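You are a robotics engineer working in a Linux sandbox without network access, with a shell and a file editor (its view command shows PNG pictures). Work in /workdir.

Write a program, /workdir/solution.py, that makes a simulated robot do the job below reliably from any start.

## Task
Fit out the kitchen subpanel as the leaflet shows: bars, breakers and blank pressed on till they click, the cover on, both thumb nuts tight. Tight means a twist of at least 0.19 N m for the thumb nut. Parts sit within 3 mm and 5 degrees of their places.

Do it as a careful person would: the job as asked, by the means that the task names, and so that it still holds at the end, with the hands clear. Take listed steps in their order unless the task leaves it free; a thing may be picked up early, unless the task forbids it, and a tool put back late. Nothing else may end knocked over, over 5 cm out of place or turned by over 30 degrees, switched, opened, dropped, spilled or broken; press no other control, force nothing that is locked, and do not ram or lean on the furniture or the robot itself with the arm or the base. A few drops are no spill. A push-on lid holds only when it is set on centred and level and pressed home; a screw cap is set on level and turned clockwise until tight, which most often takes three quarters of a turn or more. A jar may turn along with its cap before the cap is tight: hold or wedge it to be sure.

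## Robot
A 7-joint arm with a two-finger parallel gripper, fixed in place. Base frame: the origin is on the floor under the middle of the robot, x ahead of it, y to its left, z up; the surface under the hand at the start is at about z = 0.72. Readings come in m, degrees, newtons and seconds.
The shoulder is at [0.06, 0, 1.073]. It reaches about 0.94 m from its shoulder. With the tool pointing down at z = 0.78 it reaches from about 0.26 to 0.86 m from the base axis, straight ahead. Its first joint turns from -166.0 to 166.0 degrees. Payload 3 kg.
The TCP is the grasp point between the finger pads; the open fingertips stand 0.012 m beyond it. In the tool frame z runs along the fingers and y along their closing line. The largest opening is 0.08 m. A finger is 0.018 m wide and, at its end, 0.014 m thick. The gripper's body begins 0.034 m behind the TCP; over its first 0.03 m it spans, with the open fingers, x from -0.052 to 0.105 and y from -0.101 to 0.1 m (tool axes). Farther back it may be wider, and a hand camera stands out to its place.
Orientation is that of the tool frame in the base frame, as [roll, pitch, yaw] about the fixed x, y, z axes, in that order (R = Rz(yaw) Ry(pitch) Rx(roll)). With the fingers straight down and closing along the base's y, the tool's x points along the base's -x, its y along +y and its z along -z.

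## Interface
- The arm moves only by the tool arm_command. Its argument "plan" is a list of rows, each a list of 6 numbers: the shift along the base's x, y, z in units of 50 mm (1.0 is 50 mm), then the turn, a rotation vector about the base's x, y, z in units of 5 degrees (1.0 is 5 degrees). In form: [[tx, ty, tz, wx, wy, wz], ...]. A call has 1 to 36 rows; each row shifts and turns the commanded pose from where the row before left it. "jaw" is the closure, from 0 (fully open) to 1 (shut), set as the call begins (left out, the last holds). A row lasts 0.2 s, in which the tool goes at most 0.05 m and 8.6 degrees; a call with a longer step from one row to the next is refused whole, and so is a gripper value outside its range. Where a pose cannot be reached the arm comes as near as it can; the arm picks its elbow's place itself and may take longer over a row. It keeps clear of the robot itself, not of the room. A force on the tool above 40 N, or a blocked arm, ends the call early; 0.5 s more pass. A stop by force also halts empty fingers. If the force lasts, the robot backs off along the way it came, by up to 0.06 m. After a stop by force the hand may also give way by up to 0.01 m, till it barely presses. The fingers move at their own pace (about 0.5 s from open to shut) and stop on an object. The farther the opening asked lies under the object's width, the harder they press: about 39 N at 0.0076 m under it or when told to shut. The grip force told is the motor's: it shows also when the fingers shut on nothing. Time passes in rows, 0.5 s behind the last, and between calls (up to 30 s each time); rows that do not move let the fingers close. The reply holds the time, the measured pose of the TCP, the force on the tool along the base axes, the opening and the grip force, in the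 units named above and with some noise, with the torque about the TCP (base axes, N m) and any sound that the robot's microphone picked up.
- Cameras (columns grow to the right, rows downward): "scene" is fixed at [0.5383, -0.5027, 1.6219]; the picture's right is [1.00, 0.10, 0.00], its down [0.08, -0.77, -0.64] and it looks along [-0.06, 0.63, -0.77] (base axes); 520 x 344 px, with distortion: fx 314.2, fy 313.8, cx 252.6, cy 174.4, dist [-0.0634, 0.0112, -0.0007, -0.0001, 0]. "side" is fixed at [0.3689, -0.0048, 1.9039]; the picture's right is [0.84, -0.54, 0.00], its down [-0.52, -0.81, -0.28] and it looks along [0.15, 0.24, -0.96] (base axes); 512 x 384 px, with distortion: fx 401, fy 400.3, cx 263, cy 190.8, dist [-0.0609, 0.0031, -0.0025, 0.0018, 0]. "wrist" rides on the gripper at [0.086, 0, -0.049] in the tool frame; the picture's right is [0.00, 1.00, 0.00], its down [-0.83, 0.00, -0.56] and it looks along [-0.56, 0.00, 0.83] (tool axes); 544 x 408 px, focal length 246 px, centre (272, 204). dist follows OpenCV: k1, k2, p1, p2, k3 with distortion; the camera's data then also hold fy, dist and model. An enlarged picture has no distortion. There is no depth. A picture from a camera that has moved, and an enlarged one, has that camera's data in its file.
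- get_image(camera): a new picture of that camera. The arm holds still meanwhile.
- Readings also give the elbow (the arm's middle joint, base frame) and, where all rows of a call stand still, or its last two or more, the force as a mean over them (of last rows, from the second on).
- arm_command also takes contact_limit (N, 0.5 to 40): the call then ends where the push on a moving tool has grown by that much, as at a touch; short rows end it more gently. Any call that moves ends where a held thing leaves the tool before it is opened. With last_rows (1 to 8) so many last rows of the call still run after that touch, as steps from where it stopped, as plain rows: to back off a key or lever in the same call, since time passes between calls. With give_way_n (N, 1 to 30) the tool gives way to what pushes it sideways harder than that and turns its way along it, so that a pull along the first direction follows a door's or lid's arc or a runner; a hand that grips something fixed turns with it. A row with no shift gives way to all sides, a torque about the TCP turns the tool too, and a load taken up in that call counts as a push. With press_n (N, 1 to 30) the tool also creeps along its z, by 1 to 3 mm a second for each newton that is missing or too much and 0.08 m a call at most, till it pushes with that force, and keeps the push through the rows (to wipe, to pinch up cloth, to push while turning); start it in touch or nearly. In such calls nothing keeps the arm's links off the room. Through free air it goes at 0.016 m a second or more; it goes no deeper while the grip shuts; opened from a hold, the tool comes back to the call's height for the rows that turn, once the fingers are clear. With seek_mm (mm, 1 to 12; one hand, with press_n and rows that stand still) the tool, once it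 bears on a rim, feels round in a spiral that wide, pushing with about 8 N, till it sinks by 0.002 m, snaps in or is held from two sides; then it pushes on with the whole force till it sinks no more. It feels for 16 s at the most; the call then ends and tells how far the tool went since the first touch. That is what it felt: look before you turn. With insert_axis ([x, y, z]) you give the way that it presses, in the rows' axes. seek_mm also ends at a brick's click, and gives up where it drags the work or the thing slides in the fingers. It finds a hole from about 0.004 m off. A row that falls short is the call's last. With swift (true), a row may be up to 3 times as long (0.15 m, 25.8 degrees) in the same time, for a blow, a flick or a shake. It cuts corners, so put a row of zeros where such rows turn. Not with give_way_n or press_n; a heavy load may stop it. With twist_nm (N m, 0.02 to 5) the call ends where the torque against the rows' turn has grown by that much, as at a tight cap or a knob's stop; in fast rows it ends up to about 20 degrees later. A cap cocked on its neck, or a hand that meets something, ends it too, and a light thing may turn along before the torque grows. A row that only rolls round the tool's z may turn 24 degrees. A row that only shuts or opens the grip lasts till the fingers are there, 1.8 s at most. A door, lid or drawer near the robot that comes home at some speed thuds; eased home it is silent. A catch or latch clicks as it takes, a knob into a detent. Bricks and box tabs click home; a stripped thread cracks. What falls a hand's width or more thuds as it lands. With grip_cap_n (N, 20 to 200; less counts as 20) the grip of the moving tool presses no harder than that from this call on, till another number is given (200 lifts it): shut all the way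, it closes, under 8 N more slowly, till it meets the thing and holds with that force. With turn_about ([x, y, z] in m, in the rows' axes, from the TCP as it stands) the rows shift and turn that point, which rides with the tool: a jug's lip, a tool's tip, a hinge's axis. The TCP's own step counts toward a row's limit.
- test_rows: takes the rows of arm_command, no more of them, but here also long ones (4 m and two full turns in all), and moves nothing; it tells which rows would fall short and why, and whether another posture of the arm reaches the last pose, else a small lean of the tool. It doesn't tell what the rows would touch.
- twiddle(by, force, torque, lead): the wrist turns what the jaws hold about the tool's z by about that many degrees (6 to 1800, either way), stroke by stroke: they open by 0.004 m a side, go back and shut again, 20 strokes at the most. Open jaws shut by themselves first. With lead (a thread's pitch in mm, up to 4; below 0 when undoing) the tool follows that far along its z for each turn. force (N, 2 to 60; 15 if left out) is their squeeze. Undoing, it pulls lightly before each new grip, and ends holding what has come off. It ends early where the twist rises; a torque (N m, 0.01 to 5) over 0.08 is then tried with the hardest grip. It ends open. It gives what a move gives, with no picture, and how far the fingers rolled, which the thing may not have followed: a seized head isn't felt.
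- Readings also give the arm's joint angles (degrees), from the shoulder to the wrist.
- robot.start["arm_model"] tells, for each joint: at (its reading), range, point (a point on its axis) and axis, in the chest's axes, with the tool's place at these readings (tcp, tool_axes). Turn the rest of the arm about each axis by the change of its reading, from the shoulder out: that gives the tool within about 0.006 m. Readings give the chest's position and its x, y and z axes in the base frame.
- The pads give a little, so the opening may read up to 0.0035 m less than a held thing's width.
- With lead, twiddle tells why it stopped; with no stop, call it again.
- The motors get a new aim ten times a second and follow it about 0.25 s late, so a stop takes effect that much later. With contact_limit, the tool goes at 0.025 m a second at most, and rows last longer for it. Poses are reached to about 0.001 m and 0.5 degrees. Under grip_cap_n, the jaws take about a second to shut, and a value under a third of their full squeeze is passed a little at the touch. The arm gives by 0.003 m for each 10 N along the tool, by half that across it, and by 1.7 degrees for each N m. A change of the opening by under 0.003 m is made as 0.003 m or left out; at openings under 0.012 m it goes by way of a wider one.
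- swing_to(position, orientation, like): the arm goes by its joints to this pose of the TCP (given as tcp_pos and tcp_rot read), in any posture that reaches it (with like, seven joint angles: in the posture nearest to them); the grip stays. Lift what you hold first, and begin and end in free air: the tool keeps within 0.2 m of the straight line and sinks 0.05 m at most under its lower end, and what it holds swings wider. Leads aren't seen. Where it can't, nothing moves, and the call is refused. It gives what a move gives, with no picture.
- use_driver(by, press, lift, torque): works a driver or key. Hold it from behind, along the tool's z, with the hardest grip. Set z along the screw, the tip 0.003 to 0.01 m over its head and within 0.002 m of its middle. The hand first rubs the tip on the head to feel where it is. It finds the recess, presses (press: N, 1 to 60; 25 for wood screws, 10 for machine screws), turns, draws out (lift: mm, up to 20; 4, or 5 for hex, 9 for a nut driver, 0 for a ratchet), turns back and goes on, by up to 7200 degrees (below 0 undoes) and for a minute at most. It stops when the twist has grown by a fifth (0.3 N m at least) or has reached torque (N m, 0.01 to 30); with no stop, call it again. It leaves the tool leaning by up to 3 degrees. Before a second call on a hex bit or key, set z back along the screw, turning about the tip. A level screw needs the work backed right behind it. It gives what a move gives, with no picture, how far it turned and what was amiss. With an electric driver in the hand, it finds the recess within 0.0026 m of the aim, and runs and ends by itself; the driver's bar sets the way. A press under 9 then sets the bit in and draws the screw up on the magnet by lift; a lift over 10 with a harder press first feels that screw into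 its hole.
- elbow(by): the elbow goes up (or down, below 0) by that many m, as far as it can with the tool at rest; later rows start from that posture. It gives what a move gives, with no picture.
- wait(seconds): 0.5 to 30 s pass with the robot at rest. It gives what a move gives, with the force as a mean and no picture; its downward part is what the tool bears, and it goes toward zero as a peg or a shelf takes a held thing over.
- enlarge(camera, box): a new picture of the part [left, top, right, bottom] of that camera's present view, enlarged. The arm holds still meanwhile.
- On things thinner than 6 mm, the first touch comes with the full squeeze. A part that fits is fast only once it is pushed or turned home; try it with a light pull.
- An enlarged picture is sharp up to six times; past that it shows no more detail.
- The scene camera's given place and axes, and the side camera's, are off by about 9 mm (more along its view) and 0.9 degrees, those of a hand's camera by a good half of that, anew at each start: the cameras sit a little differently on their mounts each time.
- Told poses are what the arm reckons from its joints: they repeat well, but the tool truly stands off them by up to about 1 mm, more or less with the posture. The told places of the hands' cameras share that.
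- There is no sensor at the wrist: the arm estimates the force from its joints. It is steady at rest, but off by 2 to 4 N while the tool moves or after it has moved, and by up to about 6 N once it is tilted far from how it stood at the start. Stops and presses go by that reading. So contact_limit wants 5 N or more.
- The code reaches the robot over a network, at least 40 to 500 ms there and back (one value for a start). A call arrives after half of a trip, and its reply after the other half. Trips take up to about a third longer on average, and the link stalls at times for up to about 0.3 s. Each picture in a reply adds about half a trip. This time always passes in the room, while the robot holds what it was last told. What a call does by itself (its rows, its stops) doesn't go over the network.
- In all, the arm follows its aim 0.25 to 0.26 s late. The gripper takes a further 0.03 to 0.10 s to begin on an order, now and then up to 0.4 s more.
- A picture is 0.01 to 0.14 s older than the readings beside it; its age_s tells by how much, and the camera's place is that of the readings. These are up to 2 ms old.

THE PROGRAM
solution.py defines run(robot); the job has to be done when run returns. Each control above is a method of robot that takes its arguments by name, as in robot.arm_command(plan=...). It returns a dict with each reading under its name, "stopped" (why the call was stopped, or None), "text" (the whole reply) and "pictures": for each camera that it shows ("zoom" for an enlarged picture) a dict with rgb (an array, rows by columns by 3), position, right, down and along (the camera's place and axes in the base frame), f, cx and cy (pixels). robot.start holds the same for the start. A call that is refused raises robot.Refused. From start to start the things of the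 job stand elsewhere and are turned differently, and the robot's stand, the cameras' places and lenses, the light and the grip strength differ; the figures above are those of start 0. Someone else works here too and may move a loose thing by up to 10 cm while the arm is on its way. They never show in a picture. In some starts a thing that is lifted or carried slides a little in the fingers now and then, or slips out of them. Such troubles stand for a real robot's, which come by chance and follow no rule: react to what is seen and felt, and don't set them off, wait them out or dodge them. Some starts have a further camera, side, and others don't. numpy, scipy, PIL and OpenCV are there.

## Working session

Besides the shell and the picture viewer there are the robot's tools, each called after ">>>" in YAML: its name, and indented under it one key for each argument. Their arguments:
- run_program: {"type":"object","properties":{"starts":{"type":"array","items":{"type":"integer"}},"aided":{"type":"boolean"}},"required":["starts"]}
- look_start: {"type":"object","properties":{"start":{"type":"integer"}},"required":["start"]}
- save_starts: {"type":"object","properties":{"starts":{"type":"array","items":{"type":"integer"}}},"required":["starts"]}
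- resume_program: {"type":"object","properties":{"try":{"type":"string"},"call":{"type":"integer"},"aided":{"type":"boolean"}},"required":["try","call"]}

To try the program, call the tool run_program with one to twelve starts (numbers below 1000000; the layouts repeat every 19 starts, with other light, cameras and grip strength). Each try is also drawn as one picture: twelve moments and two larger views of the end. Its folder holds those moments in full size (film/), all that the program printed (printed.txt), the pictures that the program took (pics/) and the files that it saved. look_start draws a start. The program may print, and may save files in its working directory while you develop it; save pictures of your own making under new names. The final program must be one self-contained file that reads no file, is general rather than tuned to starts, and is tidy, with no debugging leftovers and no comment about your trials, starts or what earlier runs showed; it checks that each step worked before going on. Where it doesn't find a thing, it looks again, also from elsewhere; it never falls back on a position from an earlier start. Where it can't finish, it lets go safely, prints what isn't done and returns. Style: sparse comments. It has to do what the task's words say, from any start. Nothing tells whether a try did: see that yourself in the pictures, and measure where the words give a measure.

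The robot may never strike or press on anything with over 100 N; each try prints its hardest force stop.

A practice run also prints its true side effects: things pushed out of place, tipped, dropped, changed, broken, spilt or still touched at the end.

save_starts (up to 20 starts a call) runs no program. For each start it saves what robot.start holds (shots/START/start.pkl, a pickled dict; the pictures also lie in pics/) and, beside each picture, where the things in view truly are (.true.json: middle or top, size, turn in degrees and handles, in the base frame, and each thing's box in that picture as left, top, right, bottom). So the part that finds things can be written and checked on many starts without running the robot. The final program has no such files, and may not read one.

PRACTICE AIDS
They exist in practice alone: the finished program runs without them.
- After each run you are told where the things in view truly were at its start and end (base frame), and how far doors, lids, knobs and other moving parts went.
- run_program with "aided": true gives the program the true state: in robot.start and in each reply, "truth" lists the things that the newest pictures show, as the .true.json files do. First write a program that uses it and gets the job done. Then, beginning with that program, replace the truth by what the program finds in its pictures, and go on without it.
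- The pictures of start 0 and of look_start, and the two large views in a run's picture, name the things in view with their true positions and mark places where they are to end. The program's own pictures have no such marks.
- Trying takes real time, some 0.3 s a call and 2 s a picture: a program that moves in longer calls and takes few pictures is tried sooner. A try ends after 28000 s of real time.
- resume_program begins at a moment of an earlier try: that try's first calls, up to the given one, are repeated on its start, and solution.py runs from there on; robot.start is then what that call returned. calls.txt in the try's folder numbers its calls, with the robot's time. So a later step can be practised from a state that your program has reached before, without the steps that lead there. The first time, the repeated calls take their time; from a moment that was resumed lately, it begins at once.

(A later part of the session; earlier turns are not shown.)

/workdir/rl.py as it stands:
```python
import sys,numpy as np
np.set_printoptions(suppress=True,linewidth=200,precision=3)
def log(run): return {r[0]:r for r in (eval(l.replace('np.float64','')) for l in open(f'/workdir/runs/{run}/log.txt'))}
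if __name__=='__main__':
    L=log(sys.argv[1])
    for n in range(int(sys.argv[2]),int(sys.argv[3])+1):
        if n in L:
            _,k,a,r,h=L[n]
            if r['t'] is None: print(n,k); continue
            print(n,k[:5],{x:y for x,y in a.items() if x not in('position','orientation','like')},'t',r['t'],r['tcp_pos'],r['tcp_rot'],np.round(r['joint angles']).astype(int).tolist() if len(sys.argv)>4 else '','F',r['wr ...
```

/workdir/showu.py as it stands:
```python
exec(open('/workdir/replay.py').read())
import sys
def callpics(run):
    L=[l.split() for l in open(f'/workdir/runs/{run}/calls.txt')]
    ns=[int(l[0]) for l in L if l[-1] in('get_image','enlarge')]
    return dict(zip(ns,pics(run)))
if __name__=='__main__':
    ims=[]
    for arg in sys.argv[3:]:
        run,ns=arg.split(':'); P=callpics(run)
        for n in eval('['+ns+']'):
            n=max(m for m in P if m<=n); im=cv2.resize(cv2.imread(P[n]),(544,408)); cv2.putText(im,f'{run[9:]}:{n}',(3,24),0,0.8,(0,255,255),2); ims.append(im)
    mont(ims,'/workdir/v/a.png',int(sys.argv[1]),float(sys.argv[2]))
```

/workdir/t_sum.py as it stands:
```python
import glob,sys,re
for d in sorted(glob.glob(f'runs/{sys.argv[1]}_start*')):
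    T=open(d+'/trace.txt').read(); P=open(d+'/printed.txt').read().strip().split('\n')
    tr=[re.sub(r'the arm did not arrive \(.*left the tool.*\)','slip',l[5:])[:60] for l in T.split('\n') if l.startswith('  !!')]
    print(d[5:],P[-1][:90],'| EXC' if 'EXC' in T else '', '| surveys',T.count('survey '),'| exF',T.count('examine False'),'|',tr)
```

>>> run_program:
  starts: [4026,4045,4013,4014,4015,4016,4017,4018,4019,4023,4024,4025]

```text
start 4026: the program ran to its end; ended at 1635 s after 859 calls; force stops 0; side effects: none; picture: runs/058_start4026/film.png
truly, at the start (base frame, m): subpanel cover middle [0.494, -0.428, 0.737], turned 78.0 degrees; neutral bar middle [0.404, 0.213, 0.728], turned 62.0 degrees; ground bar middle [0.539, 0.44, 0.728], turned 108.0 degrees; double breaker middle [0.845, 0.147, 0.745], turned 5.0 degrees; red breaker middle [0.393, 0.347, 0.732], turned -40.0 degrees; blue breaker middle [0.716, 0.141, 0.732], turned 169.0 degrees; yellow breaker middle [0.383, 0.461, 0.732], turned -100.0 degrees; yellow breaker middle [0.638, 0.159, 0.732], turned -102.0 degrees; red breaker middle [0.636, 0.327, 0.732], turned 147.0 degrees; blue breaker middle [0.36, 0.061, 0.732], turned 3.0 degrees; thumb nut middle [0.368, -0.109, 0.728], turned 64.0 degrees; thumb nut middle [0.335, 0.166, 0.728], turned -101.0 degrees; filler blank middle [0.526, 0.178, 0.732], turned -134.0 degrees; subpanel leaflet middle [0.852, -0.178, 0.853], turned -85.0 degrees
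truly, at the end (base frame, m): subpanel cover middle [0.52, -0.05, 0.805], turned 90.0 degrees; neutral bar middle [0.592, -0.05, 0.746], turned 90.0 degrees; ground bar middle [0.448, -0.05, 0.746], turned 90.0 degrees; double breaker middle [0.52, 0.04, 0.776], turned -90.0 degrees; red breaker middle [0.52, -0.127, 0.776], turned -90.0 degrees; blue breaker middle [0.52, -0.024, 0.776], turned -90.0 degrees; yellow breaker middle [0.52, -0.102, 0.776], turned -90.0 degrees; yellow breaker middle [0.52, -0.076, 0.776], turned -90.0 degrees; red breaker middle [0.52, 0.002, 0.776], turned -90.0 degrees; blue breaker middle [0.52, -0.153, 0.776], turned -90.0 degrees; thumb nut middle [0.52, 0.088, 0.799], turned 20.0 degrees; thumb nut middle [0.52, -0.188, 0.799], turned -36.0 degrees; filler blank middle [0.52, -0.05, 0.799], turned -90.0 degrees; subpanel leaflet middle [0.852, -0.178, 0.853], turned -85.0 degrees
The subpanel is fitted out.

start 4045: the program ran to its end; ended at 1531 s after 836 calls; force stops 0; side effects: none; picture: runs/058_start4045/film.png
truly, at the start (base frame, m): subpanel cover middle [0.494, -0.428, 0.737], turned 78.0 degrees; neutral bar middle [0.404, 0.213, 0.728], turned 62.0 degrees; ground bar middle [0.539, 0.44, 0.728], turned 108.0 degrees; double breaker middle [0.845, 0.147, 0.745], turned 5.0 degrees; red breaker middle [0.393, 0.347, 0.732], turned -40.0 degrees; blue breaker middle [0.716, 0.141, 0.732], turned 169.0 degrees; yellow breaker middle [0.383, 0.461, 0.732], turned -100.0 degrees; yellow breaker middle [0.638, 0.159, 0.732], turned -102.0 degrees; red breaker middle [0.636, 0.327, 0.732], turned 147.0 degrees; blue breaker middle [0.36, 0.061, 0.732], turned 3.0 degrees; thumb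 nut middle [0.368, -0.109, 0.728], turned 64.0 degrees; thumb nut middle [0.335, 0.166, 0.728], turned -101.0 degrees; filler blank middle [0.526, 0.178, 0.732], turned -134.0 degrees
truly, at the end (base frame, m): subpanel cover middle [0.52, -0.05, 0.805], turned 90.0 degrees; neutral bar middle [0.592, -0.05, 0.746], turned 90.0 degrees; ground bar middle [0.448, -0.05, 0.746], turned 90.0 degrees; double breaker middle [0.52, 0.04, 0.776], turned -90.0 degrees; red breaker middle [0.52, -0.127, 0.776], turned -90.0 degrees; blue breaker middle [0.52, -0.024, 0.776], turned -90.0 degrees; yellow breaker middle [0.52, -0.102, 0.776], turned -90.0 degrees; yellow breaker middle [0.52, -0.076, 0.776], turned -90.0 degrees; red breaker middle [0.52, 0.002, 0.776], turned -90.0 degrees; blue breaker middle [0.52, -0.153, 0.776], turned -91.0 degrees; thumb nut middle [0.52, 0.088, 0.799], turned 113.0 degrees; thumb nut middle [0.52, -0.188, 0.799], turned 139.0 degrees; filler blank middle [0.52, -0.05, 0.799], turned -90.0 degrees; subpanel leaflet middle [0.852, -0.178, 0.853], turned -85.0 degrees
Trouble: the ground bar is not where it was.
Trouble: something is in the way of the double breaker.
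The subpanel is fitted out.

start 4013: the program ran to its end; ended at 1082 s after 554 calls; force stops 0; side effects: none; picture: runs/058_start4013/film.png
truly, at the start (base frame, m): subpanel cover middle [0.661, -0.213, 0.737], turned 8.0 degrees; neutral bar middle [0.656, 0.597, 0.728], turned 25.0 degrees; ground bar middle [0.766, 0.443, 0.728], turned 0.0 degrees; double breaker middle [0.731, 0.363, 0.754], turned -94.0 degrees; red breaker middle [0.638, 0.336, 0.732], turned 116.0 degrees; blue breaker middle [0.619, 0.455, 0.732], turned -104.0 degrees; yellow breaker middle [0.451, 0.479, 0.732], turned -9.0 degrees; yellow breaker middle [0.522, 0.412, 0.732], turned -128.0 degrees; red breaker middle [0.417, 0.331, 0.732], turned -158.0 degrees; blue breaker middle [0.788, 0.221, 0.732], turned 33.0 degrees; thumb nut middle [0.453, 0.235, 0.728], turned 147.0 degrees; thumb nut middle [0.457, -0.029, 0.728], turned 167.0 degrees; filler blank middle [0.476, 0.606, 0.732], turned -103.0 degrees
truly, at the end (base frame, m): subpanel cover middle [0.661, -0.213, 0.737], turned 8.0 degrees; neutral bar middle [0.656, 0.597, 0.728], turned 25.0 degrees; ground bar middle [0.566, 0.099, 0.743], turned 90.0 degrees; double breaker middle [0.54, 0.524, 0.754], turned -120.0 degrees; red breaker middle [0.638, 0.336, 0.732], turned 116.0 degrees; blue breaker middle [0.619, 0.455, 0.732], turned -104.0 degrees; yellow breaker middle [0.451, 0.479, 0.732], turned -9.0 degrees; yellow breaker middle [0.522, 0.412, 0.732], turned -128.0 degrees; red breaker middle [0.417, 0.331, 0.732], turned -158.0 degrees; blue breaker middle [0.788, 0.221, 0.732], turned 33.0 degrees; thumb nut middle [0.453, 0.235, 0.728], turned 147.0 degrees; thumb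 nut middle [0.457, -0.029, 0.728], turned 167.0 degrees; filler blank middle [0.476, 0.606, 0.732], turned -103.0 degrees
Trouble: the ground bar met something over its place.
Trouble: the ground bar was not gripped.
Trouble: the ground bar was not gripped.
Trouble: the ground bar was not gripped.
Trouble: the ground bar was not gripped.
Trouble: the ground bar was not gripped.
Trouble: the ground bar was not gripped.
Trouble: the ground bar was not gripped.
Trouble: the ground bar was not gripped.
Trouble: the ground bar was not gripped.
Trouble: the ground bar was not gripped.
Trouble: the ground bar was not gripped.
Trouble: the ground bar was not gripped.
Trouble: the ground bar was not gripped.
Trouble: the ground bar was not gripped.
Trouble: the ground bar was not gripped.
Giving up: the ground bar was not gripped. Not fitted: ground bar, neutral bar, double breaker, red breaker, blue breaker, yellow breaker, yellow breaker, red breaker, blue breaker, cover, thumb nut, thumb nut, blank.

start 4014: the program ran to its end; ended at 2053 s after 1043 calls; force stops 0; side effects: none; picture: runs/058_start4014/film.png
truly, at the start (base frame, m): subpanel cover middle [0.781, 0.166, 0.737], turned 137.0 degrees; neutral bar middle [-0.001, 0.564, 0.728], turned -63.0 degrees; ground bar middle [-0.022, 0.49, 0.728], turned -45.0 degrees; double breaker middle [0.152, 0.738, 0.745], turned -77.0 degrees; red breaker middle [0.276, 0.606, 0.732], turned -32.0 degrees; blue breaker middle [0.198, 0.272, 0.732], turned -56.0 degrees; yellow breaker middle [0.225, 0.508, 0.732], turned -90.0 degrees; yellow breaker middle [0.114, 0.439, 0.732], turned -56.0 degrees; red breaker middle [0.084, 0.62, 0.732], turned 133.0 degrees; blue breaker middle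 [0.337, 0.791, 0.732], turned 53.0 degrees; thumb nut middle [0.347, 0.194, 0.728], turned -26.0 degrees; thumb nut middle [0.205, 0.389, 0.728], turned 162.0 degrees; filler blank middle [0.481, 0.518, 0.732], turned 119.0 degrees
truly, at the end (base frame, m): subpanel cover middle [0.402, 0.333, 0.805], turned -45.0 degrees; neutral bar middle [0.454, 0.383, 0.746], turned -45.0 degrees; ground bar middle [0.352, 0.281, 0.746], turned -45.0 degrees; double breaker middle [0.339, 0.396, 0.776], turned -45.0 degrees; red breaker middle [0.367, 0.369, 0.776], turned -45.0 degrees; blue breaker middle [0.476, 0.259, 0.776], turned -45.0 degrees; yellow breaker middle [0.44, 0.296, 0.776], turned -45.0 degrees; yellow breaker middle [0.421, 0.314, 0.776], turned -45.0 degrees; red breaker middle [0.458, 0.278, 0.776], turned -45.0 degrees; blue breaker middle [0.385, 0.351, 0.776], turned -45.0 degrees; thumb nut middle [0.501, 0.235, 0.799], turned -92.0 degrees; thumb nut middle [0.306, 0.43, 0.799], turned 51.0 degrees; filler blank middle [0.402, 0.333, 0.799], turned 135.0 degrees
Trouble: the neutral bar slipped out.
Trouble: the double breaker slipped out.
Trouble: the thumb nut slipped out.
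The subpanel is fitted out.

start 4015: the program ran to its end; ended at 1302 s after 765 calls; force stops 0; side effects: none; picture: runs/058_start4015/film.png
truly, at the start (base frame, m): subpanel cover middle [0.883, 0.058, 0.737], turned 81.0 degrees; neutral bar middle [0.218, 0.635, 0.728], turned -127.0 degrees; ground bar middle [0.259, 0.54, 0.728], turned 99.0 degrees; double breaker middle [0.421, 0.539, 0.745], turned 178.0 degrees; red breaker middle [0.593, 0.471, 0.732], turned 30.0 degrees; blue breaker middle [0.385, 0.66, 0.732], turned -157.0 degrees; yellow breaker middle [0.199, 0.4, 0.732], turned 59.0 degrees; yellow breaker middle [0.39, 0.387, 0.754], turned -52.0 degrees; red breaker middle [0.115, 0.544, 0.732], turned 30.0 degrees; blue breaker middle [0.293, 0.333, 0.732], turned 177.0 degrees; thumb nut middle [0.413, 0.159, 0.728], turned -144.0 degrees; thumb nut middle [0.361, 0.434, 0.728], turned -122.0 degrees; filler blank middle [0.418, 0.795, 0.732], turned 139.0 degrees
truly, at the end (base frame, m): subpanel cover middle [0.545, 0.262, 0.805], turned 135.0 degrees; neutral bar middle [0.595, 0.313, 0.746], turned 135.0 degrees; ground bar middle [0.494, 0.211, 0.746], turned 135.0 degrees; double breaker middle [0.481, 0.325, 0.776], turned -45.0 degrees; red breaker middle [0.599, 0.207, 0.776], turned -45.0 degrees; blue breaker middle [0.526, 0.28, 0.776], turned -45.0 degrees; yellow breaker middle [0.581, 0.225, 0.776], turned -45.0 degrees; yellow breaker middle [0.563, 0.243, 0.776], turned -45.0 degrees; red breaker middle [0.508, 0.298, 0.776], turned -45.0 degrees; blue breaker middle [0.617, 0.189, 0.776], turned -45.0 degrees; thumb nut middle [0.447, 0.359, 0.799], turned 62.0 degrees; thumb nut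 middle [0.642, 0.164, 0.799], turned 8.0 degrees; filler blank middle [0.545, 0.262, 0.799], turned -45.0 degrees
Trouble: the double breaker slipped out.
Trouble: the blue breaker slipped out.
The subpanel is fitted out.

start 4016: the program ran to its end; ended at 1389 s after 785 calls; force stops 0; side effects: none; picture: runs/058_start4016/film.png
truly, at the start (base frame, m): subpanel cover middle [0.814, -0.093, 0.737], turned 35.0 degrees; neutral bar middle [0.198, 0.527, 0.728], turned -47.0 degrees; ground bar middle [0.161, 0.487, 0.728], turned -56.0 degrees; double breaker middle [0.352, 0.654, 0.745], turned 44.0 degrees; red breaker middle [0.117, 0.405, 0.732], turned -166.0 degrees; blue breaker middle [0.31, 0.532, 0.732], turned 133.0 degrees; yellow breaker middle [0.342, 0.368, 0.732], turned 70.0 degrees; yellow breaker middle [0.418, 0.479, 0.732], turned -58.0 degrees; red breaker middle [0.254, 0.277, 0.732], turned -78.0 degrees; blue breaker middle [0.457, 0.404, 0.732], turned 161.0 degrees; thumb nut middle [0.655, 0.038, 0.728], turned 120.0 degrees; thumb nut middle [0.418, 0.322, 0.728], turned 139.0 degrees; filler blank middle [0.483, 0.618, 0.732], turned 22.0 degrees
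truly, at the end (base frame, m): subpanel cover middle [0.545, 0.191, 0.805], turned 135.0 degrees; neutral bar middle [0.595, 0.242, 0.746], turned -45.0 degrees; ground bar middle [0.494, 0.14, 0.746], turned 135.0 degrees; double breaker middle [0.481, 0.255, 0.776], turned -45.0 degrees; red breaker middle [0.599, 0.136, 0.776], turned -45.0 degrees; blue breaker middle [0.526, 0.209, 0.776], turned -45.0 degrees; yellow breaker middle [0.581, 0.154, 0.776], turned -45.0 degrees; yellow breaker middle [0.563, 0.173, 0.776], turned -45.0 degrees; red breaker middle [0.508, 0.227, 0.776], turned -45.0 degrees; blue breaker middle [0.617, 0.118, 0.776], turned -45.0 degrees; thumb nut middle [0.447, 0.288, 0.799], turned -118.0 degrees; thumb nut middle [0.642, 0.093, 0.799], turned 24.0 degrees; filler blank middle [0.545, 0.191, 0.799], turned 135.0 degrees
The subpanel is fitted out.

start 4017: the program ran to its end; ended at 1539 s after 801 calls; force stops 0; side effects: none; picture: runs/058_start4017/film.png
truly, at the start (base frame, m): subpanel cover middle [0.769, 0.06, 0.737], turned 27.0 degrees; neutral bar middle [0.295, 0.776, 0.728], turned 11.0 degrees; ground bar middle [0.207, 0.564, 0.728], turned 70.0 degrees; double breaker middle [0.327, 0.501, 0.745], turned 74.0 degrees; red breaker middle [0.559, 0.493, 0.732], turned 27.0 degrees; blue breaker middle [0.081, 0.424, 0.732], turned -131.0 degrees; yellow breaker middle [0.057, 0.627, 0.732], turned -23.0 degrees; yellow breaker middle [0.345, 0.631, 0.732], turned -169.0 degrees; red breaker middle [0.264, 0.294, 0.732], turned -24.0 degrees; blue breaker middle [0.256, 0.428, 0.732], turned 51.0 degrees; thumb nut middle [0.655, 0.346, 0.728], turned 7.0 degrees; thumb nut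 middle [0.184, 0.38, 0.728], turned -76.0 degrees; filler blank middle [0.148, 0.728, 0.732], turned -130.0 degrees
truly, at the end (base frame, m): subpanel cover middle [0.474, 0.332, 0.805], turned 135.0 degrees; neutral bar middle [0.525, 0.383, 0.746], turned -45.0 degrees; ground bar middle [0.423, 0.281, 0.746], turned 135.0 degrees; double breaker middle [0.41, 0.396, 0.776], turned -45.0 degrees; red breaker middle [0.529, 0.277, 0.776], turned -45.0 degrees; blue breaker middle [0.547, 0.259, 0.776], turned -45.0 degrees; yellow breaker middle [0.51, 0.296, 0.776], turned -45.0 degrees; yellow breaker middle [0.492, 0.314, 0.776], turned -45.0 degrees; red breaker middle [0.437, 0.369, 0.776], turned -45.0 degrees; blue breaker middle [0.456, 0.35, 0.776], turned -45.0 degrees; thumb nut middle [0.571, 0.235, 0.799], turned 94.0 degrees; thumb nut middle [0.376, 0.43, 0.799], turned -71.0 degrees; filler blank middle [0.474, 0.332, 0.799], turned -45.0 degrees
The subpanel is fitted out.

start 4018: the program ran to its end; ended at 1545 s after 830 calls; force stops 0; side effects: none; picture: runs/058_start4018/film.png
truly, at the start (base frame, m): subpanel cover middle [0.909, 0.026, 0.737], turned 122.0 degrees; neutral bar middle [0.233, 0.43, 0.728], turned -41.0 degrees; ground bar middle [0.307, 0.49, 0.728], turned 71.0 degrees; double breaker middle [0.554, 0.524, 0.745], turned -57.0 degrees; red breaker middle [0.306, 0.635, 0.732], turned -143.0 degrees; blue breaker middle [0.534, 0.684, 0.732], turned 144.0 degrees; yellow breaker middle [0.398, 0.355, 0.732], turned -162.0 degrees; yellow breaker middle [0.461, 0.443, 0.732], turned -101.0 degrees; red breaker middle [0.417, 0.576, 0.732], turned -20.0 degrees; blue breaker middle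 [0.317, 0.388, 0.754], turned -41.0 degrees; thumb nut middle [0.562, 0.113, 0.728], turned 138.0 degrees; thumb nut middle [0.43, 0.209, 0.728], turned 118.0 degrees; filler blank middle [0.389, 0.715, 0.732], turned 136.0 degrees
truly, at the end (base frame, m): subpanel cover middle [0.616, 0.261, 0.805], turned -45.0 degrees; neutral bar middle [0.666, 0.312, 0.746], turned 135.0 degrees; ground bar middle [0.564, 0.211, 0.746], turned 135.0 degrees; double breaker middle [0.551, 0.325, 0.776], turned -45.0 degrees; red breaker middle [0.579, 0.298, 0.776], turned -45.0 degrees; blue breaker middle [0.688, 0.189, 0.776], turned -45.0 degrees; yellow breaker middle [0.652, 0.225, 0.776], turned -45.0 degrees; yellow breaker middle [0.633, 0.243, 0.776], turned -45.0 degrees; red breaker middle [0.67, 0.207, 0.776], turned -45.0 degrees; blue breaker middle [0.597, 0.28, 0.776], turned -45.0 degrees; thumb nut middle [0.518, 0.359, 0.799], turned 49.0 degrees; thumb nut middle [0.713, 0.164, 0.799], turned -141.0 degrees; filler blank middle [0.616, 0.261, 0.799], turned 135.0 degrees
Trouble: the red breaker is not where it was.
The subpanel is fitted out.

start 4019: the program ran to its end; ended at 1230 s after 763 calls; force stops 0; side effects: none; picture: runs/058_start4019/film.png
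truly, at the start (base frame, m): subpanel cover middle [0.678, 0.117, 0.737], turned -141.0 degrees; neutral bar middle [-0.062, 0.589, 0.728], turned -166.0 degrees; ground bar middle [0.05, 0.539, 0.73], turned 34.0 degrees; double breaker middle [0.506, 0.515, 0.745], turned 78.0 degrees; red breaker middle [0.29, 0.501, 0.754], turned -61.0 degrees; blue breaker middle [0.199, 0.506, 0.732], turned 160.0 degrees; yellow breaker middle [0.332, 0.675, 0.732], turned 38.0 degrees; yellow breaker middle [0.087, 0.718, 0.732], turned -80.0 degrees; red breaker middle [0.114, 0.445, 0.754], turned -41.0 degrees; blue breaker middle [0.17, 0.403, 0.732], turned 161.0 degrees; thumb nut middle [0.255, 0.231, 0.728], turned 11.0 degrees; thumb nut middle [0.363, 0.175, 0.728], turned 123.0 degrees; filler blank middle [0.216, 0.627, 0.732], turned 93.0 degrees; subpanel leaflet middle [0.647, 0.642, 0.853], turned -49.0 degrees
truly, at the end (base frame, m): subpanel cover middle [0.404, 0.332, 0.805], turned -45.0 degrees; neutral bar middle [0.454, 0.383, 0.746], turned -45.0 degrees; ground bar middle [0.352, 0.281, 0.746], turned -45.0 degrees; double breaker middle [0.339, 0.396, 0.776], turned -45.0 degrees; red breaker middle [0.458, 0.278, 0.776], turned -45.0 degrees; blue breaker middle [0.476, 0.259, 0.776], turned -45.0 degrees; yellow breaker middle [0.421, 0.314, 0.776], turned -45.0 degrees; yellow breaker middle [0.44, 0.296, 0.776], turned -45.0 degrees; red breaker middle [0.367, 0.369, 0.776], turned -45.0 degrees; blue breaker middle [0.385, 0.351, 0.776], turned -45.0 degrees; thumb nut middle [0.305, 0.43, 0.799], turned 63.0 degrees; thumb nut middle [0.501, 0.235, 0.799], turned -33.0 degrees; filler blank middle [0.404, 0.332, 0.799], turned 135.0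 degrees
Trouble: the yellow breaker is not where it was.
Trouble: the blank is not where it was.
The subpanel is fitted out.

start 4023: the program ran to its end; ended at 1546 s after 917 calls; force stops 0; side effects: none; picture: runs/058_start4023/film.png
truly, at the start (base frame, m): subpanel cover middle [0.202, -0.521, 0.737], turned -168.0 degrees; neutral bar middle [0.891, -0.02, 0.728], turned 164.0 degrees; ground bar middle [0.589, 0.094, 0.728], turned -135.0 degrees; double breaker middle [0.402, -0.109, 0.745], turned -21.0 degrees; red breaker middle [0.705, 0.147, 0.732], turned 170.0 degrees; blue breaker middle [0.73, -0.263, 0.732], turned 136.0 degrees; yellow breaker middle [0.737, -0.007, 0.732], turned 48.0 degrees; yellow breaker middle [0.668, -0.109, 0.732], turned 15.0 degrees; red breaker middle [0.819, 0.096, 0.732], turned -157.0 degrees; blue breaker middle [0.458, 0.008, 0.732], turned 119.0 degrees; thumb nut middle [0.275, -0.248, 0.728], turned -98.0 degrees; thumb nut middle [0.547, -0.08, 0.728], turned -144.0 degrees; filler blank middle [0.596, 0.02, 0.732], turned -52.0 degrees
truly, at the end (base frame, m): subpanel cover middle [0.474, -0.262, 0.805], turned -135.0 degrees; neutral bar middle [0.525, -0.312, 0.746], turned 45.0 degrees; ground bar middle [0.423, -0.211, 0.746], turned -135.0 degrees; double breaker middle [0.538, -0.198, 0.776], turned -135.0 degrees; red breaker middle [0.51, -0.225, 0.776], turned -135.0 degrees; blue breaker middle [0.492, -0.243, 0.776], turned -134.0 degrees; yellow breaker middle [0.437, -0.298, 0.776], turned -135.0 degrees; yellow breaker middle [0.456, -0.28, 0.776], turned -135.0 degrees; red breaker middle [0.419, -0.316, 0.776], turned -135.0 degrees; blue breaker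 middle [0.401, -0.334, 0.776], turned -135.0 degrees; thumb nut middle [0.376, -0.359, 0.799], turned 96.0 degrees; thumb nut middle [0.571, -0.164, 0.799], turned 110.0 degrees; filler blank middle [0.474, -0.262, 0.799], turned -135.0 degrees
Trouble: the arm did not arrive (the held thing left the tool; the commanded pose is now the measured one).
Trouble: the cover slipped out.
The subpanel is fitted out.

start 4024: the program ran to its end; ended at 1738 s after 1023 calls; force stops 0; side effects: none; picture: runs/058_start4024/film.png
truly, at the start (base frame, m): subpanel cover middle [0.509, -0.239, 0.737], turned -165.0 degrees; neutral bar middle [0.507, 0.554, 0.728], turned -102.0 degrees; ground bar middle [0.405, 0.474, 0.728], turned 97.0 degrees; double breaker middle [0.764, 0.244, 0.745], turned 23.0 degrees; red breaker middle [0.689, 0.507, 0.732], turned -43.0 degrees; blue breaker middle [0.485, 0.315, 0.732], turned 112.0 degrees; yellow breaker middle [0.416, 0.611, 0.732], turned 168.0 degrees; yellow breaker middle [0.473, 0.425, 0.732], turned 4.0 degrees; red breaker middle [0.646, 0.303, 0.732], turned -85.0 degrees; blue breaker middle [0.321, 0.405, 0.732], turned -157.0 degrees; thumb nut middle [0.374, 0.239, 0.728], turned 72.0 degrees; thumb nut middle [0.385, 0.129, 0.728], turned -74.0 degrees; filler blank middle [0.617, 0.389, 0.732], turned -146.0 degrees
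truly, at the end (base frame, m): subpanel cover middle [0.52, 0.1, 0.805], turned -90.0 degrees; neutral bar middle [0.592, 0.1, 0.746], turned -90.0 degrees; ground bar middle [0.448, 0.1, 0.746], turned 90.0 degrees; double breaker middle [0.52, 0.19, 0.776], turned -90.0 degrees; red breaker middle [0.52, 0.023, 0.776], turned -90.0 degrees; blue breaker middle [0.52, 0.126, 0.776], turned -90.0 degrees; yellow breaker middle [0.52, 0.048, 0.776], turned -90.0 degrees; yellow breaker middle [0.52, 0.074, 0.776], turned -90.0 degrees; red breaker middle [0.52, 0.152, 0.776], turned -90.0 degrees; blue breaker middle [0.52, -0.003, 0.776], turned -90.0 degrees; thumb nut middle [0.52, -0.038, 0.799], turned -170.0 degrees; thumb nut middle [0.52, 0.238, 0.799], turned -130.0 degrees; filler blank middle [0.52, 0.1, 0.799], turned -90.0 degrees
Trouble: the double breaker slipped out.
Trouble: the arm did not arrive (the held thing left the tool; the commanded pose is now the measured one).
Trouble: the arm did not arrive (the held thing left the tool; the commanded pose is now the measured one).
Trouble: the arm did not arrive (the held thing left the tool; the commanded pose is now the measured one).
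Trouble: the arm did not arrive (the held thing left the tool; the commanded pose is now the measured one).
Trouble: the thumb nut slipped out.
The subpanel is fitted out.

start 4025: the program ran to its end; ended at 1874 s after 939 calls; force stops 1, the hardest at 56 N; side effects: none; picture: runs/058_start4025/film.png
truly, at the start (base frame, m): subpanel cover middle [0.586, 0.213, 0.737], turned 40.0 degrees; neutral bar middle [0.21, 0.692, 0.728], turned 114.0 degrees; ground bar middle [0.136, 0.823, 0.728], turned 50.0 degrees; double breaker middle [0.307, 0.784, 0.745], turned 61.0 degrees; red breaker middle [0.365, 0.643, 0.732], turned 141.0 degrees; blue breaker middle [-0.025, 0.465, 0.732], turned -126.0 degrees; yellow breaker middle [0.1, 0.389, 0.732], turned -8.0 degrees; yellow breaker middle [0.116, 0.637, 0.732], turned 30.0 degrees; red breaker middle [-0.082, 0.634, 0.732], turned 178.0 degrees; blue breaker middle [0.056, 0.534, 0.732], turned -85.0 degrees; thumb nut middle [0.333, 0.173, 0.728], turned -70.0 degrees; thumb nut middle [0.207, 0.318, 0.728], turned -35.0 degrees; filler blank middle [0.022, 0.728, 0.732], turned -78.0 degrees
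truly, at the end (base frame, m): subpanel cover middle [0.332, 0.404, 0.805], turned 135.0 degrees; neutral bar middle [0.383, 0.454, 0.746], turned -45.0 degrees; ground bar middle [0.281, 0.352, 0.746], turned 135.0 degrees; double breaker middle [0.268, 0.467, 0.776], turned -45.0 degrees; red breaker middle [0.296, 0.44, 0.776], turned -45.0 degrees; blue breaker middle [0.405, 0.33, 0.776], turned -45.0 degrees; yellow breaker middle [0.351, 0.385, 0.776], turned -45.0 degrees; yellow breaker middle [0.369, 0.367, 0.776], turned -45.0 degrees; red breaker middle [0.387, 0.348, 0.776], turned -45.0 degrees; blue breaker middle [0.314, 0.421, 0.776], turned -45.0 degrees; thumb nut middle [0.235, 0.501, 0.799], turned 64.0 degrees; thumb nut middle [0.43, 0.305, 0.799], turned -125.0 degrees; filler blank middle [0.332, 0.404, 0.799], turned -45.0 degrees
Trouble: the arm did not arrive (the held thing left the tool; the commanded pose is now the measured one).
Trouble: the arm did not arrive (the held thing left the tool; the commanded pose is now the measured one).
Trouble: the arm did not arrive (stopped in row 3: the held thing left the tool; the commanded pose is now the measured one).
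Trouble: the arm did not arrive (the held thing left the tool; the commanded pose is now the measured one).
Trouble: the yellow breaker slipped out.
Trouble: the cover slipped out.
The subpanel is fitted out.
```

```bash
cd /workdir; cut -c1-200 runs/058_start4013/trace.txt | head -70; ls runs/058_start4013/*.png
```

```text
  survey 10 views n53
stock ['lea [-46. 346.] rest0', 'cov [313.  42.] rest0', 'dou [-263.  111.] rest0', 'red [-236.   18.] rest2', 'red [-231. -204.] rest2', 'blu [-121.  168.] rest2', 'blu [-355.   -1.] rest2', 'yel [-3
checkpoint 0 53
ground bar
  inspect True gro [-344.  145.] rest1 n57
  way_back NONE n57
  inspect True dou [-263.  111.] rest0 n60
  way_back NONE n60
  take tilt 0 w 44.0 gap 43.8 grip 32.6 F -3.4 n67
  set_down tilt 1 ag 0.84 inhand [ 0.1 -0.   1.2  0.  -1.   0.3] n73
  inspect True gro [-344.  145.] rest1 n77
  roll done n87
  inspect True gro [-358.  145.] rest0 n90
  take tilt 20 w 11.6 gap 11.2 grip 32.8 F -1.1 n97
  set_down tilt 20 ag 0.84 inhand [-0. -0.  0.  0.  0. -0.] n102
  inspect True gro [-275.  120.] rest0 n105
  take tilt 0 w 11.6 gap 11.2 grip 32.9 F -2.6 n112
  sight hand 0.88 [-0.   0.3  0.4  0.4 -0.3  0. ] panel 0.84 [-0.1  0.1 -0. ] n117
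  lower_to: TROUBLE the ground bar met something over its place n118
  !! the ground bar met something over its place n118
  forget gro [ -0. -72.] rest0 n119
  examine True gro [  1. -56.] rest0 z 21 up [ 0.   -0.99 -0.15] astray True cpu 8 n141
  way_back NONE n141
  way_back rank 2 cost 147 w 21 n141
  take: TROUBLE the ground bar was not gripped n152
  !! the ground bar was not gripped n152
  examine True gro [  1. -54.] rest0 z 21 up [ 0.   -0.99 -0.15] astray True cpu 8 n170
  inspect True gro [  1. -54.] rest0 n170
  way_back NONE n170
  way_back rank 2 cost 147 w 21 n170
  take: TROUBLE the ground bar was not gripped n180
  !! the ground bar was not gripped n180
  examine True gro [  1. -54.] rest0 z 21 up [ 0.   -0.99 -0.16] astray True cpu 8 n198
  inspect True gro [  1. -54.] rest0 n198
  way_back NONE n198
  way_back rank 2 cost 147 w 21 n198
  take: TROUBLE the ground bar was not gripped n209
  !! the ground bar was not gripped n209
  examine True gro [  1. -54.] rest0 z 21 up [ 0.   -0.99 -0.17] astray True cpu 8 n227
  inspect True gro [  1. -54.] rest0 n227
  way_back NONE n227
  way_back rank 2 cost 151 w 21 n227
  take: TROUBLE the ground bar was not gripped n237
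  !! the ground bar was not gripped n237
  examine True gro [  1. -54.] rest0 z 21 up [ 0.   -0.99 -0.17] astray True cpu 8 n255
  inspect True gro [  1. -54.] rest0 n255
  way_back NONE n255
  way_back rank 2 cost 151 w 21 n255
  take: TROUBLE the ground bar was not gripped n266
  !! the ground bar was not gripped n266
  examine True gro [  1. -54.] rest0 z 21 up [ 0.   -0.99 -0.16] astray True cpu 8 n284
  inspect True gro [  1. -54.] rest0 n284
  way_back NONE n284
  way_back rank 2 cost 154 w 21 n284
  take: TROUBLE the ground bar was not gripped n295
  !! the ground bar was not gripped n295
  examine True gro [  1. -54.] rest0 z 21 up [ 0.   -0.99 -0.16] astray True cpu 8 n313
  inspect True gro [  1. -54.] rest0 n313
  way_back NONE n313
  way_back rank 2 cost 154 w 21 n313
  take: TROUBLE the ground bar was not gripped n323
  !! the ground bar was not gripped n323
  examine True gro [  1. -54.] rest0 z 21 up [ 0.   -0.99 -0.16] astray True cpu 8 n341
  inspect True gro [  1. -54.] rest0 n341
  way_back NONE n341
  way_back rank 2 cost 153 w 21 n341
  take: TROUBLE the ground bar was not gripped n352
  !! the ground bar was not gripped n352
  examine True gro [  1. -54.] rest0 z 21 up [ 0.   -0.99 -0.16] astray True cpu 8 n370
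  inspect True gro [  1. -54.] rest0 n370
runs/058_start4013/ex_141.png
runs/058_start4013/ex_170.png
runs/058_start4013/ex_198.png
runs/058_start4013/ex_227.png
runs/058_start4013/ex_255.png
runs/058_start4013/ex_284.png
runs/058_start4013/ex_313.png
runs/058_start4013/ex_341.png
runs/058_start4013/ex_370.png
runs/058_start4013/ex_399.png
runs/058_start4013/ex_427.png
runs/058_start4013/ex_456.png
runs/058_start4013/ex_486.png
runs/058_start4013/ex_514.png
runs/058_start4013/ex_542.png
runs/058_start4013/film.png
```

```bash
cd /workdir && python3 t_sum.py 058 | cut -c1-400; grep -n "above\|force on the tool rose\|blocked" runs/058_start4025/log.txt | cut -c1-420 | head; python3 - <<'E'
import sys; sys.path.insert(0,'/workdir')
import rl
L=rl.log('058_start4025')
for n,(_,k,a,r,h) in L.items():
    s=r['stopped']
    if s and 'as much as was asked' not in s: print(n,k,s[:110])
E
```

```text
058_start4013 Giving up: the ground bar was not gripped. Not fitted: ground bar, neutral bar, double bre  | surveys 1 | exF 0 | ['the ground bar met something over its place n118', 'the ground bar was not gripped n152', 'the ground bar was not gripped n180', 'the ground bar was not gripped n209', 'the ground bar was not gripped n237', 'the ground bar was not gripped n266', 'the ground bar was not 
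058_start4014 The subpanel is fitted out.  | surveys 1 | exF 0 | ['the neutral bar slipped out n137', 'the double breaker slipped out n201', 'the thumb nut slipped out n597']
058_start4015 The subpanel is fitted out.  | surveys 1 | exF 0 | ['the double breaker slipped out n156', 'the blue breaker slipped out n410']
058_start4016 The subpanel is fitted out.  | surveys 1 | exF 0 | []
058_start4017 The subpanel is fitted out.  | surveys 1 | exF 0 | []
058_start4018 The subpanel is fitted out.  | surveys 1 | exF 0 | ['the red breaker is not where it was n185']
058_start4019 The subpanel is fitted out.  | surveys 1 | exF 0 | ['the yellow breaker is not where it was n283', 'the blank is not where it was n737']
058_start4023 The subpanel is fitted out.  | surveys 1 | exF 0 | ['slip n78', 'the cover slipped out n584']
058_start4024 The subpanel is fitted out.  | surveys 1 | exF 0 | ['the double breaker slipped out n161', 'slip n322', 'slip n343', 'slip n373', 'slip n460', 'the thumb nut slipped out n717']
058_start4025 The subpanel is fitted out.  | surveys 1 | exF 0 | ['slip n131', 'slip n208', 'slip n287', 'slip n342', 'the yellow breaker slipped out n481', 'the cover slipped out n653']
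058_start4026 The subpanel is fitted out.  | surveys 1 | exF 0 | []
058_start4045 The subpanel is fitted out.  | surveys 1 | exF 0 | ['the ground bar is not where it was n67', 'something is in the way of the double breaker n175']
99 arm_command stopped in row 6: it sank and bears again, or is held from two sides; the commanded pose is now the measured o
104 arm_command stopped in row 6: the force on the tool passed its limit at 56 N (the readings are from after the stop); the c
131 swing_to the held thing left the tool; the commanded pose is now the measured one
208 swing_to the held thing left the tool; the commanded pose is now the measured one
287 arm_command stopped in row 3: the held thing left the tool; the commanded pose is now the measured one
342 swing_to the held thing left the tool; the commanded pose is now the measured one
480 arm_command stopped in row 3: the held thing left the tool; the commanded pose is now the measured one
653 arm_command stopped in row 4: the held thing left the tool; the commanded pose is now the measured one
704 arm_command stopped in row 6: it sank and bears again, or is held from two sides; the commanded pose is now the measured o
820 arm_command stopped in row 6: it sank and bears again, or is held from two sides; the commanded pose is now the measured o
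```

```bash
cd /workdir && python3 rl.py 058_start4013 114 121 | cut -c1-260; python3 rl.py 058_start4013 142 153 | cut -c1-260;  python3 rl.py 058_start4013 176 180 | cut -c1-260; echo; python3 rl.py 058_start4025 93 108 | cut -c1-280; sed -n 4,32p runs/058_start4025/trace.txt | cut -c1-150; python3 showc.py 2>&1 | tail -3; cat showc.py
```

```text
114 swing {} t 213.3 [0.7124, 0.229, 0.8608] [-179.9, -0.2, -145.4]  F [2.1, 0.9, -1.3] Mz -0.04 gap 0.0112  
115 swing {} t 215.6 [0.6065, 0.0995, 0.8611] [179.9, 0.0, -90.2]  F [1.7, 0.6, 0.2] Mz -0.07 gap 0.0112  
116 arm_c {'plan': 1} t 216.4 [0.6073, 0.0998, 0.8366] [179.9, -0.1, -90.2]  F [1.0, 0.5, 0.1] Mz -0.01 gap 0.0112  
117 enlarge
118 arm_c {'plan': 5, 'contact_limit': 8} t 222.2 [0.5485, 0.0998, 0.7836] [179.6, -0.4, -90.2]  F [2.7, -0.2, -0.8] Mz -0.15 gap 0.0 stopped in row 5: the held thing left the tool; the commanded pose is  
119 arm_c {'plan': 3, 'jaw': 1.0} t 223.4 [0.5485, 0.0998, 0.7835] [179.6, -0.4, -90.2]  F [2.7, -0.3, -0.8] Mz -0.16 gap 0.0  
120 arm_c {'plan': 6} t 225.2 [0.5486, 0.1005, 0.8904] [179.6, -0.4, -90.2]  F [2.3, 0.8, -2.5] Mz -0.18 gap 0.0  
121 swing {} t 227.5 [0.5265, 0.1377, 0.9427] [179.9, -34.1, -59.9]  F [0.5, -0.5, -3.6] Mz -0.1 gap 0.0  
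142 arm_c {'plan': 3, 'jaw': 0.5537500000000001} t 268.5 [0.6485, 0.0742, 0.9101] [179.9, 0.1, -55.5]  F [0.2, 2.0, -1.5] Mz 0.03 gap 0.0358  
143 swing {} t 270.2 [0.5672, 0.099, 0.8367] [178.7, -0.3, -89.3]  F [2.4, 0.8, -0.6] Mz -0.09 gap 0.0358  
144 arm_c {'plan': 1} t 271.0 [0.5675, 0.0993, 0.8118] [178.7, -0.3, -89.2]  F [0.8, -0.4, 1.3] Mz 0.13 gap 0.0358  
145 get_image
146 arm_c {'plan': 1} t 272.1 [0.5674, 0.0991, 0.8063] [178.6, -0.3, -89.2]  F [1.3, -1.4, -0.9] Mz 0.08 gap 0.0358  
147 arm_c {'plan': 2, 'contact_limit': 9} t 274.7 [0.5659, 0.0992, 0.7566] [178.6, -0.3, -89.2]  F [1.9, 0.4, 1.4] Mz 0.37 gap 0.0358  
148 arm_c {'plan': 8, 'jaw': 1.0, 'grip_cap_n': 20, 'give_way_n': 8} t 281.7 [0.5688, 0.0991, 0.7563] [179.4, -0.1, -89.9]  F [8.4, 2.4, -1.6] Mz 0.03 gap 0.0256  
149 arm_c {'plan': 1, 'grip_cap_n': 200} t 283.1 [0.5689, 0.0991, 0.7563] [179.5, -0.1, -90.0]  F [8.6, 2.6, -2.0] Mz 0.22 gap 0.0253  
150 arm_c {'plan': 3, 'jaw': 1.0} t 284.3 [0.5689, 0.0991, 0.7564] [179.5, -0.1, -90.0]  F [8.6, 2.0, -1.8] Mz 0.1 gap 0.0253  
151 arm_c {'plan': 3, 'jaw': 0.5537500000000001} t 285.9 [0.5689, 0.0991, 0.7564] [179.3, -0.1, -90.0]  F [0.4, 1.1, -0.1] Mz -0.03 gap 0.0352  
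152 arm_c {'plan': 6} t 287.7 [0.5667, 0.0987, 0.8119] [179.3, -0.1, -90.0]  F [0.5, 0.5, -1.9] Mz -0.32 gap 0.0352  
153 arm_c {'plan': 2} t 288.7 [0.5667, 0.0987, 0.8393] [179.3, -0.1, -90.0]  F [0.6, 0.5, -2.5] Mz -0.08 gap 0.0352  
176 arm_c {'plan': 8, 'jaw': 1.0, 'grip_cap_n': 20, 'give_way_n': 8} t 337.3 [0.5691, 0.1067, 0.7562] [178.4, 0.0, -90.1]  F [4.1, 0.8, -1.5] Mz 0.1 gap 0.0256  
177 arm_c {'plan': 1, 'grip_cap_n': 200} t 338.1 [0.5692, 0.1067, 0.7562] [178.3, -0.2, -90.1]  F [2.7, 0.2, -1.4] Mz 0.13 gap 0.0253  
178 arm_c {'plan': 3, 'jaw': 1.0} t 339.3 [0.5692, 0.1067, 0.7563] [178.2, -0.2, -90.1]  F [3.5, 1.2, -1.4] Mz 0.0 gap 0.0253  
179 arm_c {'plan': 3, 'jaw': 0.5537500000000001} t 341.1 [0.5693, 0.1068, 0.7563] [178.2, -0.2, -90.0]  F [-0.8, 0.4, -0.3] Mz 0.06 gap 0.0352  
180 arm_c {'plan': 6} t 342.9 [0.5697, 0.1066, 0.8113] [178.2, -0.2, -90.1]  F [0.8, 0.5, -3.0] Mz -0.15 gap 0.0352  

93 swing {} t 205.2 [0.3236, 0.3936, 0.836] [-179.9, 0.1, -45.1]  F [-0.2, -1.0, -0.5] Mz -0.19 gap 0.0112  
94 enlarge
95 arm_c {'plan': 5, 'contact_limit': 8} t 211.3 [0.2806, 0.3533, 0.7843] [-179.7, -0.6, -45.1]  F [0.9, -0.3, -0.2] Mz -0.11 gap 0.0112  
96 enlarge
97 arm_c {'plan': 2} t 213.2 [0.2807, 0.3532, 0.7842] [-179.7, -0.6, -45.1]  F [1.0, -0.2, -0.1] Mz -0.12 gap 0.0112  
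98 arm_c {'plan': 20, 'contact_limit': 6} t 216.8 [0.2812, 0.353, 0.7668] [-179.7, -0.6, -45.1]  F [1.0, -1.5, 0.3] Mz 0.02 gap 0.0112 stopped in row 14: the force on the tool changed by as much as was ask 
99 arm_c {'plan': 6, 'press_n': 12, 'insert_axis': [0, 0, -1], 'seek_mm': 4} t 226.9 [0.281, 0.3523, 0.7612] [-179.2, -0.5, -45.2]  F [0.9, -1.2, -1.0] Mz -0.08 gap 0.0112 stopped in row 6: it sank and bears again, or is held from two sides;  
100 arm_c {'plan': 6, 'press_n': 12, 'insert_axis': [0, 0, -1]} t 228.9 [0.2811, 0.3527, 0.7608] [-179.2, -0.5, -45.3]  F [2.2, -3.3, 12.3] Mz -0.1 gap 0.0112  
101 arm_c {'plan': 6, 'press_n': 20, 'insert_axis': [0, 0, -1]} t 231.0 [0.2813, 0.3522, 0.76] [-179.0, -0.5, -45.2]  F [2.3, -5.8, 18.7] Mz 0.02 gap 0.0112  ['heard: snap']
102 arm_c {'plan': 1} t 232.0 [0.2813, 0.3522, 0.76] [-179.1, -0.5, -45.2]  F [3.7, -1.0, 6.0] Mz -0.01 gap 0.0112  
103 arm_c {'plan': 3, 'jaw': 0.80375} t 233.9 [0.2812, 0.3521, 0.76] [-179.2, -0.5, -45.2]  F [0.1, -0.8, -0.1] Mz -0.13 gap 0.016  
104 arm_c {'plan': 7} t 235.8 [0.2805, 0.3515, 0.7683] [-178.3, -0.7, -45.3]  F [1.8, 0.7, 2.9] Mz -0.27 gap 0.016 stopped in row 6: the force on the tool passed its limit at 56 N (the  
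105 arm_c {'plan': 3} t 237.6 [0.2793, 0.351, 0.8669] [-178.5, -0.6, -45.3]  F [-0.1, -0.6, -0.1] Mz -0.37 gap 0.016  
106 swing {} t 239.9 [0.1715, 0.6705, 0.89] [179.8, -34.0, 30.2]  F [-1.3, 0.7, -1.0] Mz -0.34 gap 0.016  
107 arm_c {'plan': 2} t 241.1 [0.1709, 0.6704, 0.8396] [-180.0, -34.0, 30.0]  F [-2.2, 0.6, 0.8] Mz -0.29 gap 0.016  
108 get_image
ground bar
  inspect True gro [-436.  157.] rest1 n55
  roll done n65
  inspect True gro [-451.  153.] rest0 n68
  take tilt 20 w 11.6 gap 11.2 grip 39.6 F -0.1 n75
  set_down tilt 20 ag 0.00 inhand [-0. -0.  0. -0. -0.  0.] n80
  inspect True gro [-401.   96.] rest0 n83
  take tilt 0 w 11.6 gap 11.2 grip 38.8 F -1.9 n90
  sight hand 0.85 [ 1.1 -0.2  1.3 -0.5 -0.6  0. ] panel 0.85 [-0.1  0.1  0.1] n94
  sight hand 0.90 [ 0.8 -0.2  1.6 -0.5 -0.8  0.1] panel 0.82 [ 0.3  0.5 -0. ] n96
  lower_to touch 7.2 n98
  press 12 z 761.2 F 6.39 snaps 0 pops 0 n99
  press 12 z 760.8 F 10.72 snaps 0 pops 0 n100
  press 20 z 760.0 F 18.11 snaps 1 pops 0 n101
checkpoint 1 104
neutral bar
  inspect True neu [-291.  117.] rest1 n109
  roll done n119
  inspect True neu [-296.  103.] rest0 n122
  take tilt 0 w 11.6 gap 11.2 grip 39.3 F -1.4 n129
  lower_to: TROUBLE the arm did not arrive (the held thing left the tool; the commanded pose is now the measured one) n131
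  !! the arm did not arrive (the held thing left the tool; the commanded pose is now the measured one) n131
  forget neu [-169.   86.] rest0 n132
  examine True neu [-302.  109.] rest1 z 7 up [ 0.    0.99 -0.17] astray False cpu 7 n141
  inspect True neu [-302.  109.] rest1 n141
  inspect True neu [-302.  109.] rest1 n144
  roll done n154
  inspect True neu [-309.   96.] rest0 n160
  take tilt 0 w 11.6 gap 11.2 grip 38.9 F -0.7 n167
    mont(ims,'/workdir/v/a.png',int(sys.argv[1]),float(sys.argv[2]))
                                    ~~~~~~~~^^^
IndexError: list index out of range
exec(open('/workdir/replay.py').read())
import sys
ims=[]
for arg in sys.argv[3:]:
    run,ns=arg.split(':'); L=rl.log(run); P=dict(zip([n for n in sorted(L) if L[n][1] in('get_image','enlarge')],pics(run)))
    for n in eval('['+ns+']'):
        n=max(m for m in P if m<=n); im=cv2.resize(cv2.imread(P[n]),(544,408)); cv2.putText(im,f'{run[9:]}:{n}',(3,24),0,0.8,(0,255,255),2); ims.append(im)
mont(ims,'/workdir/v/a.png',int(sys.argv[1]),float(sys.argv[2]))
```

```bash
cd /workdir && python3 showu.py 3 0.8 058_start4013:117,128,132,136,146,174
```

```text
(no output)
```

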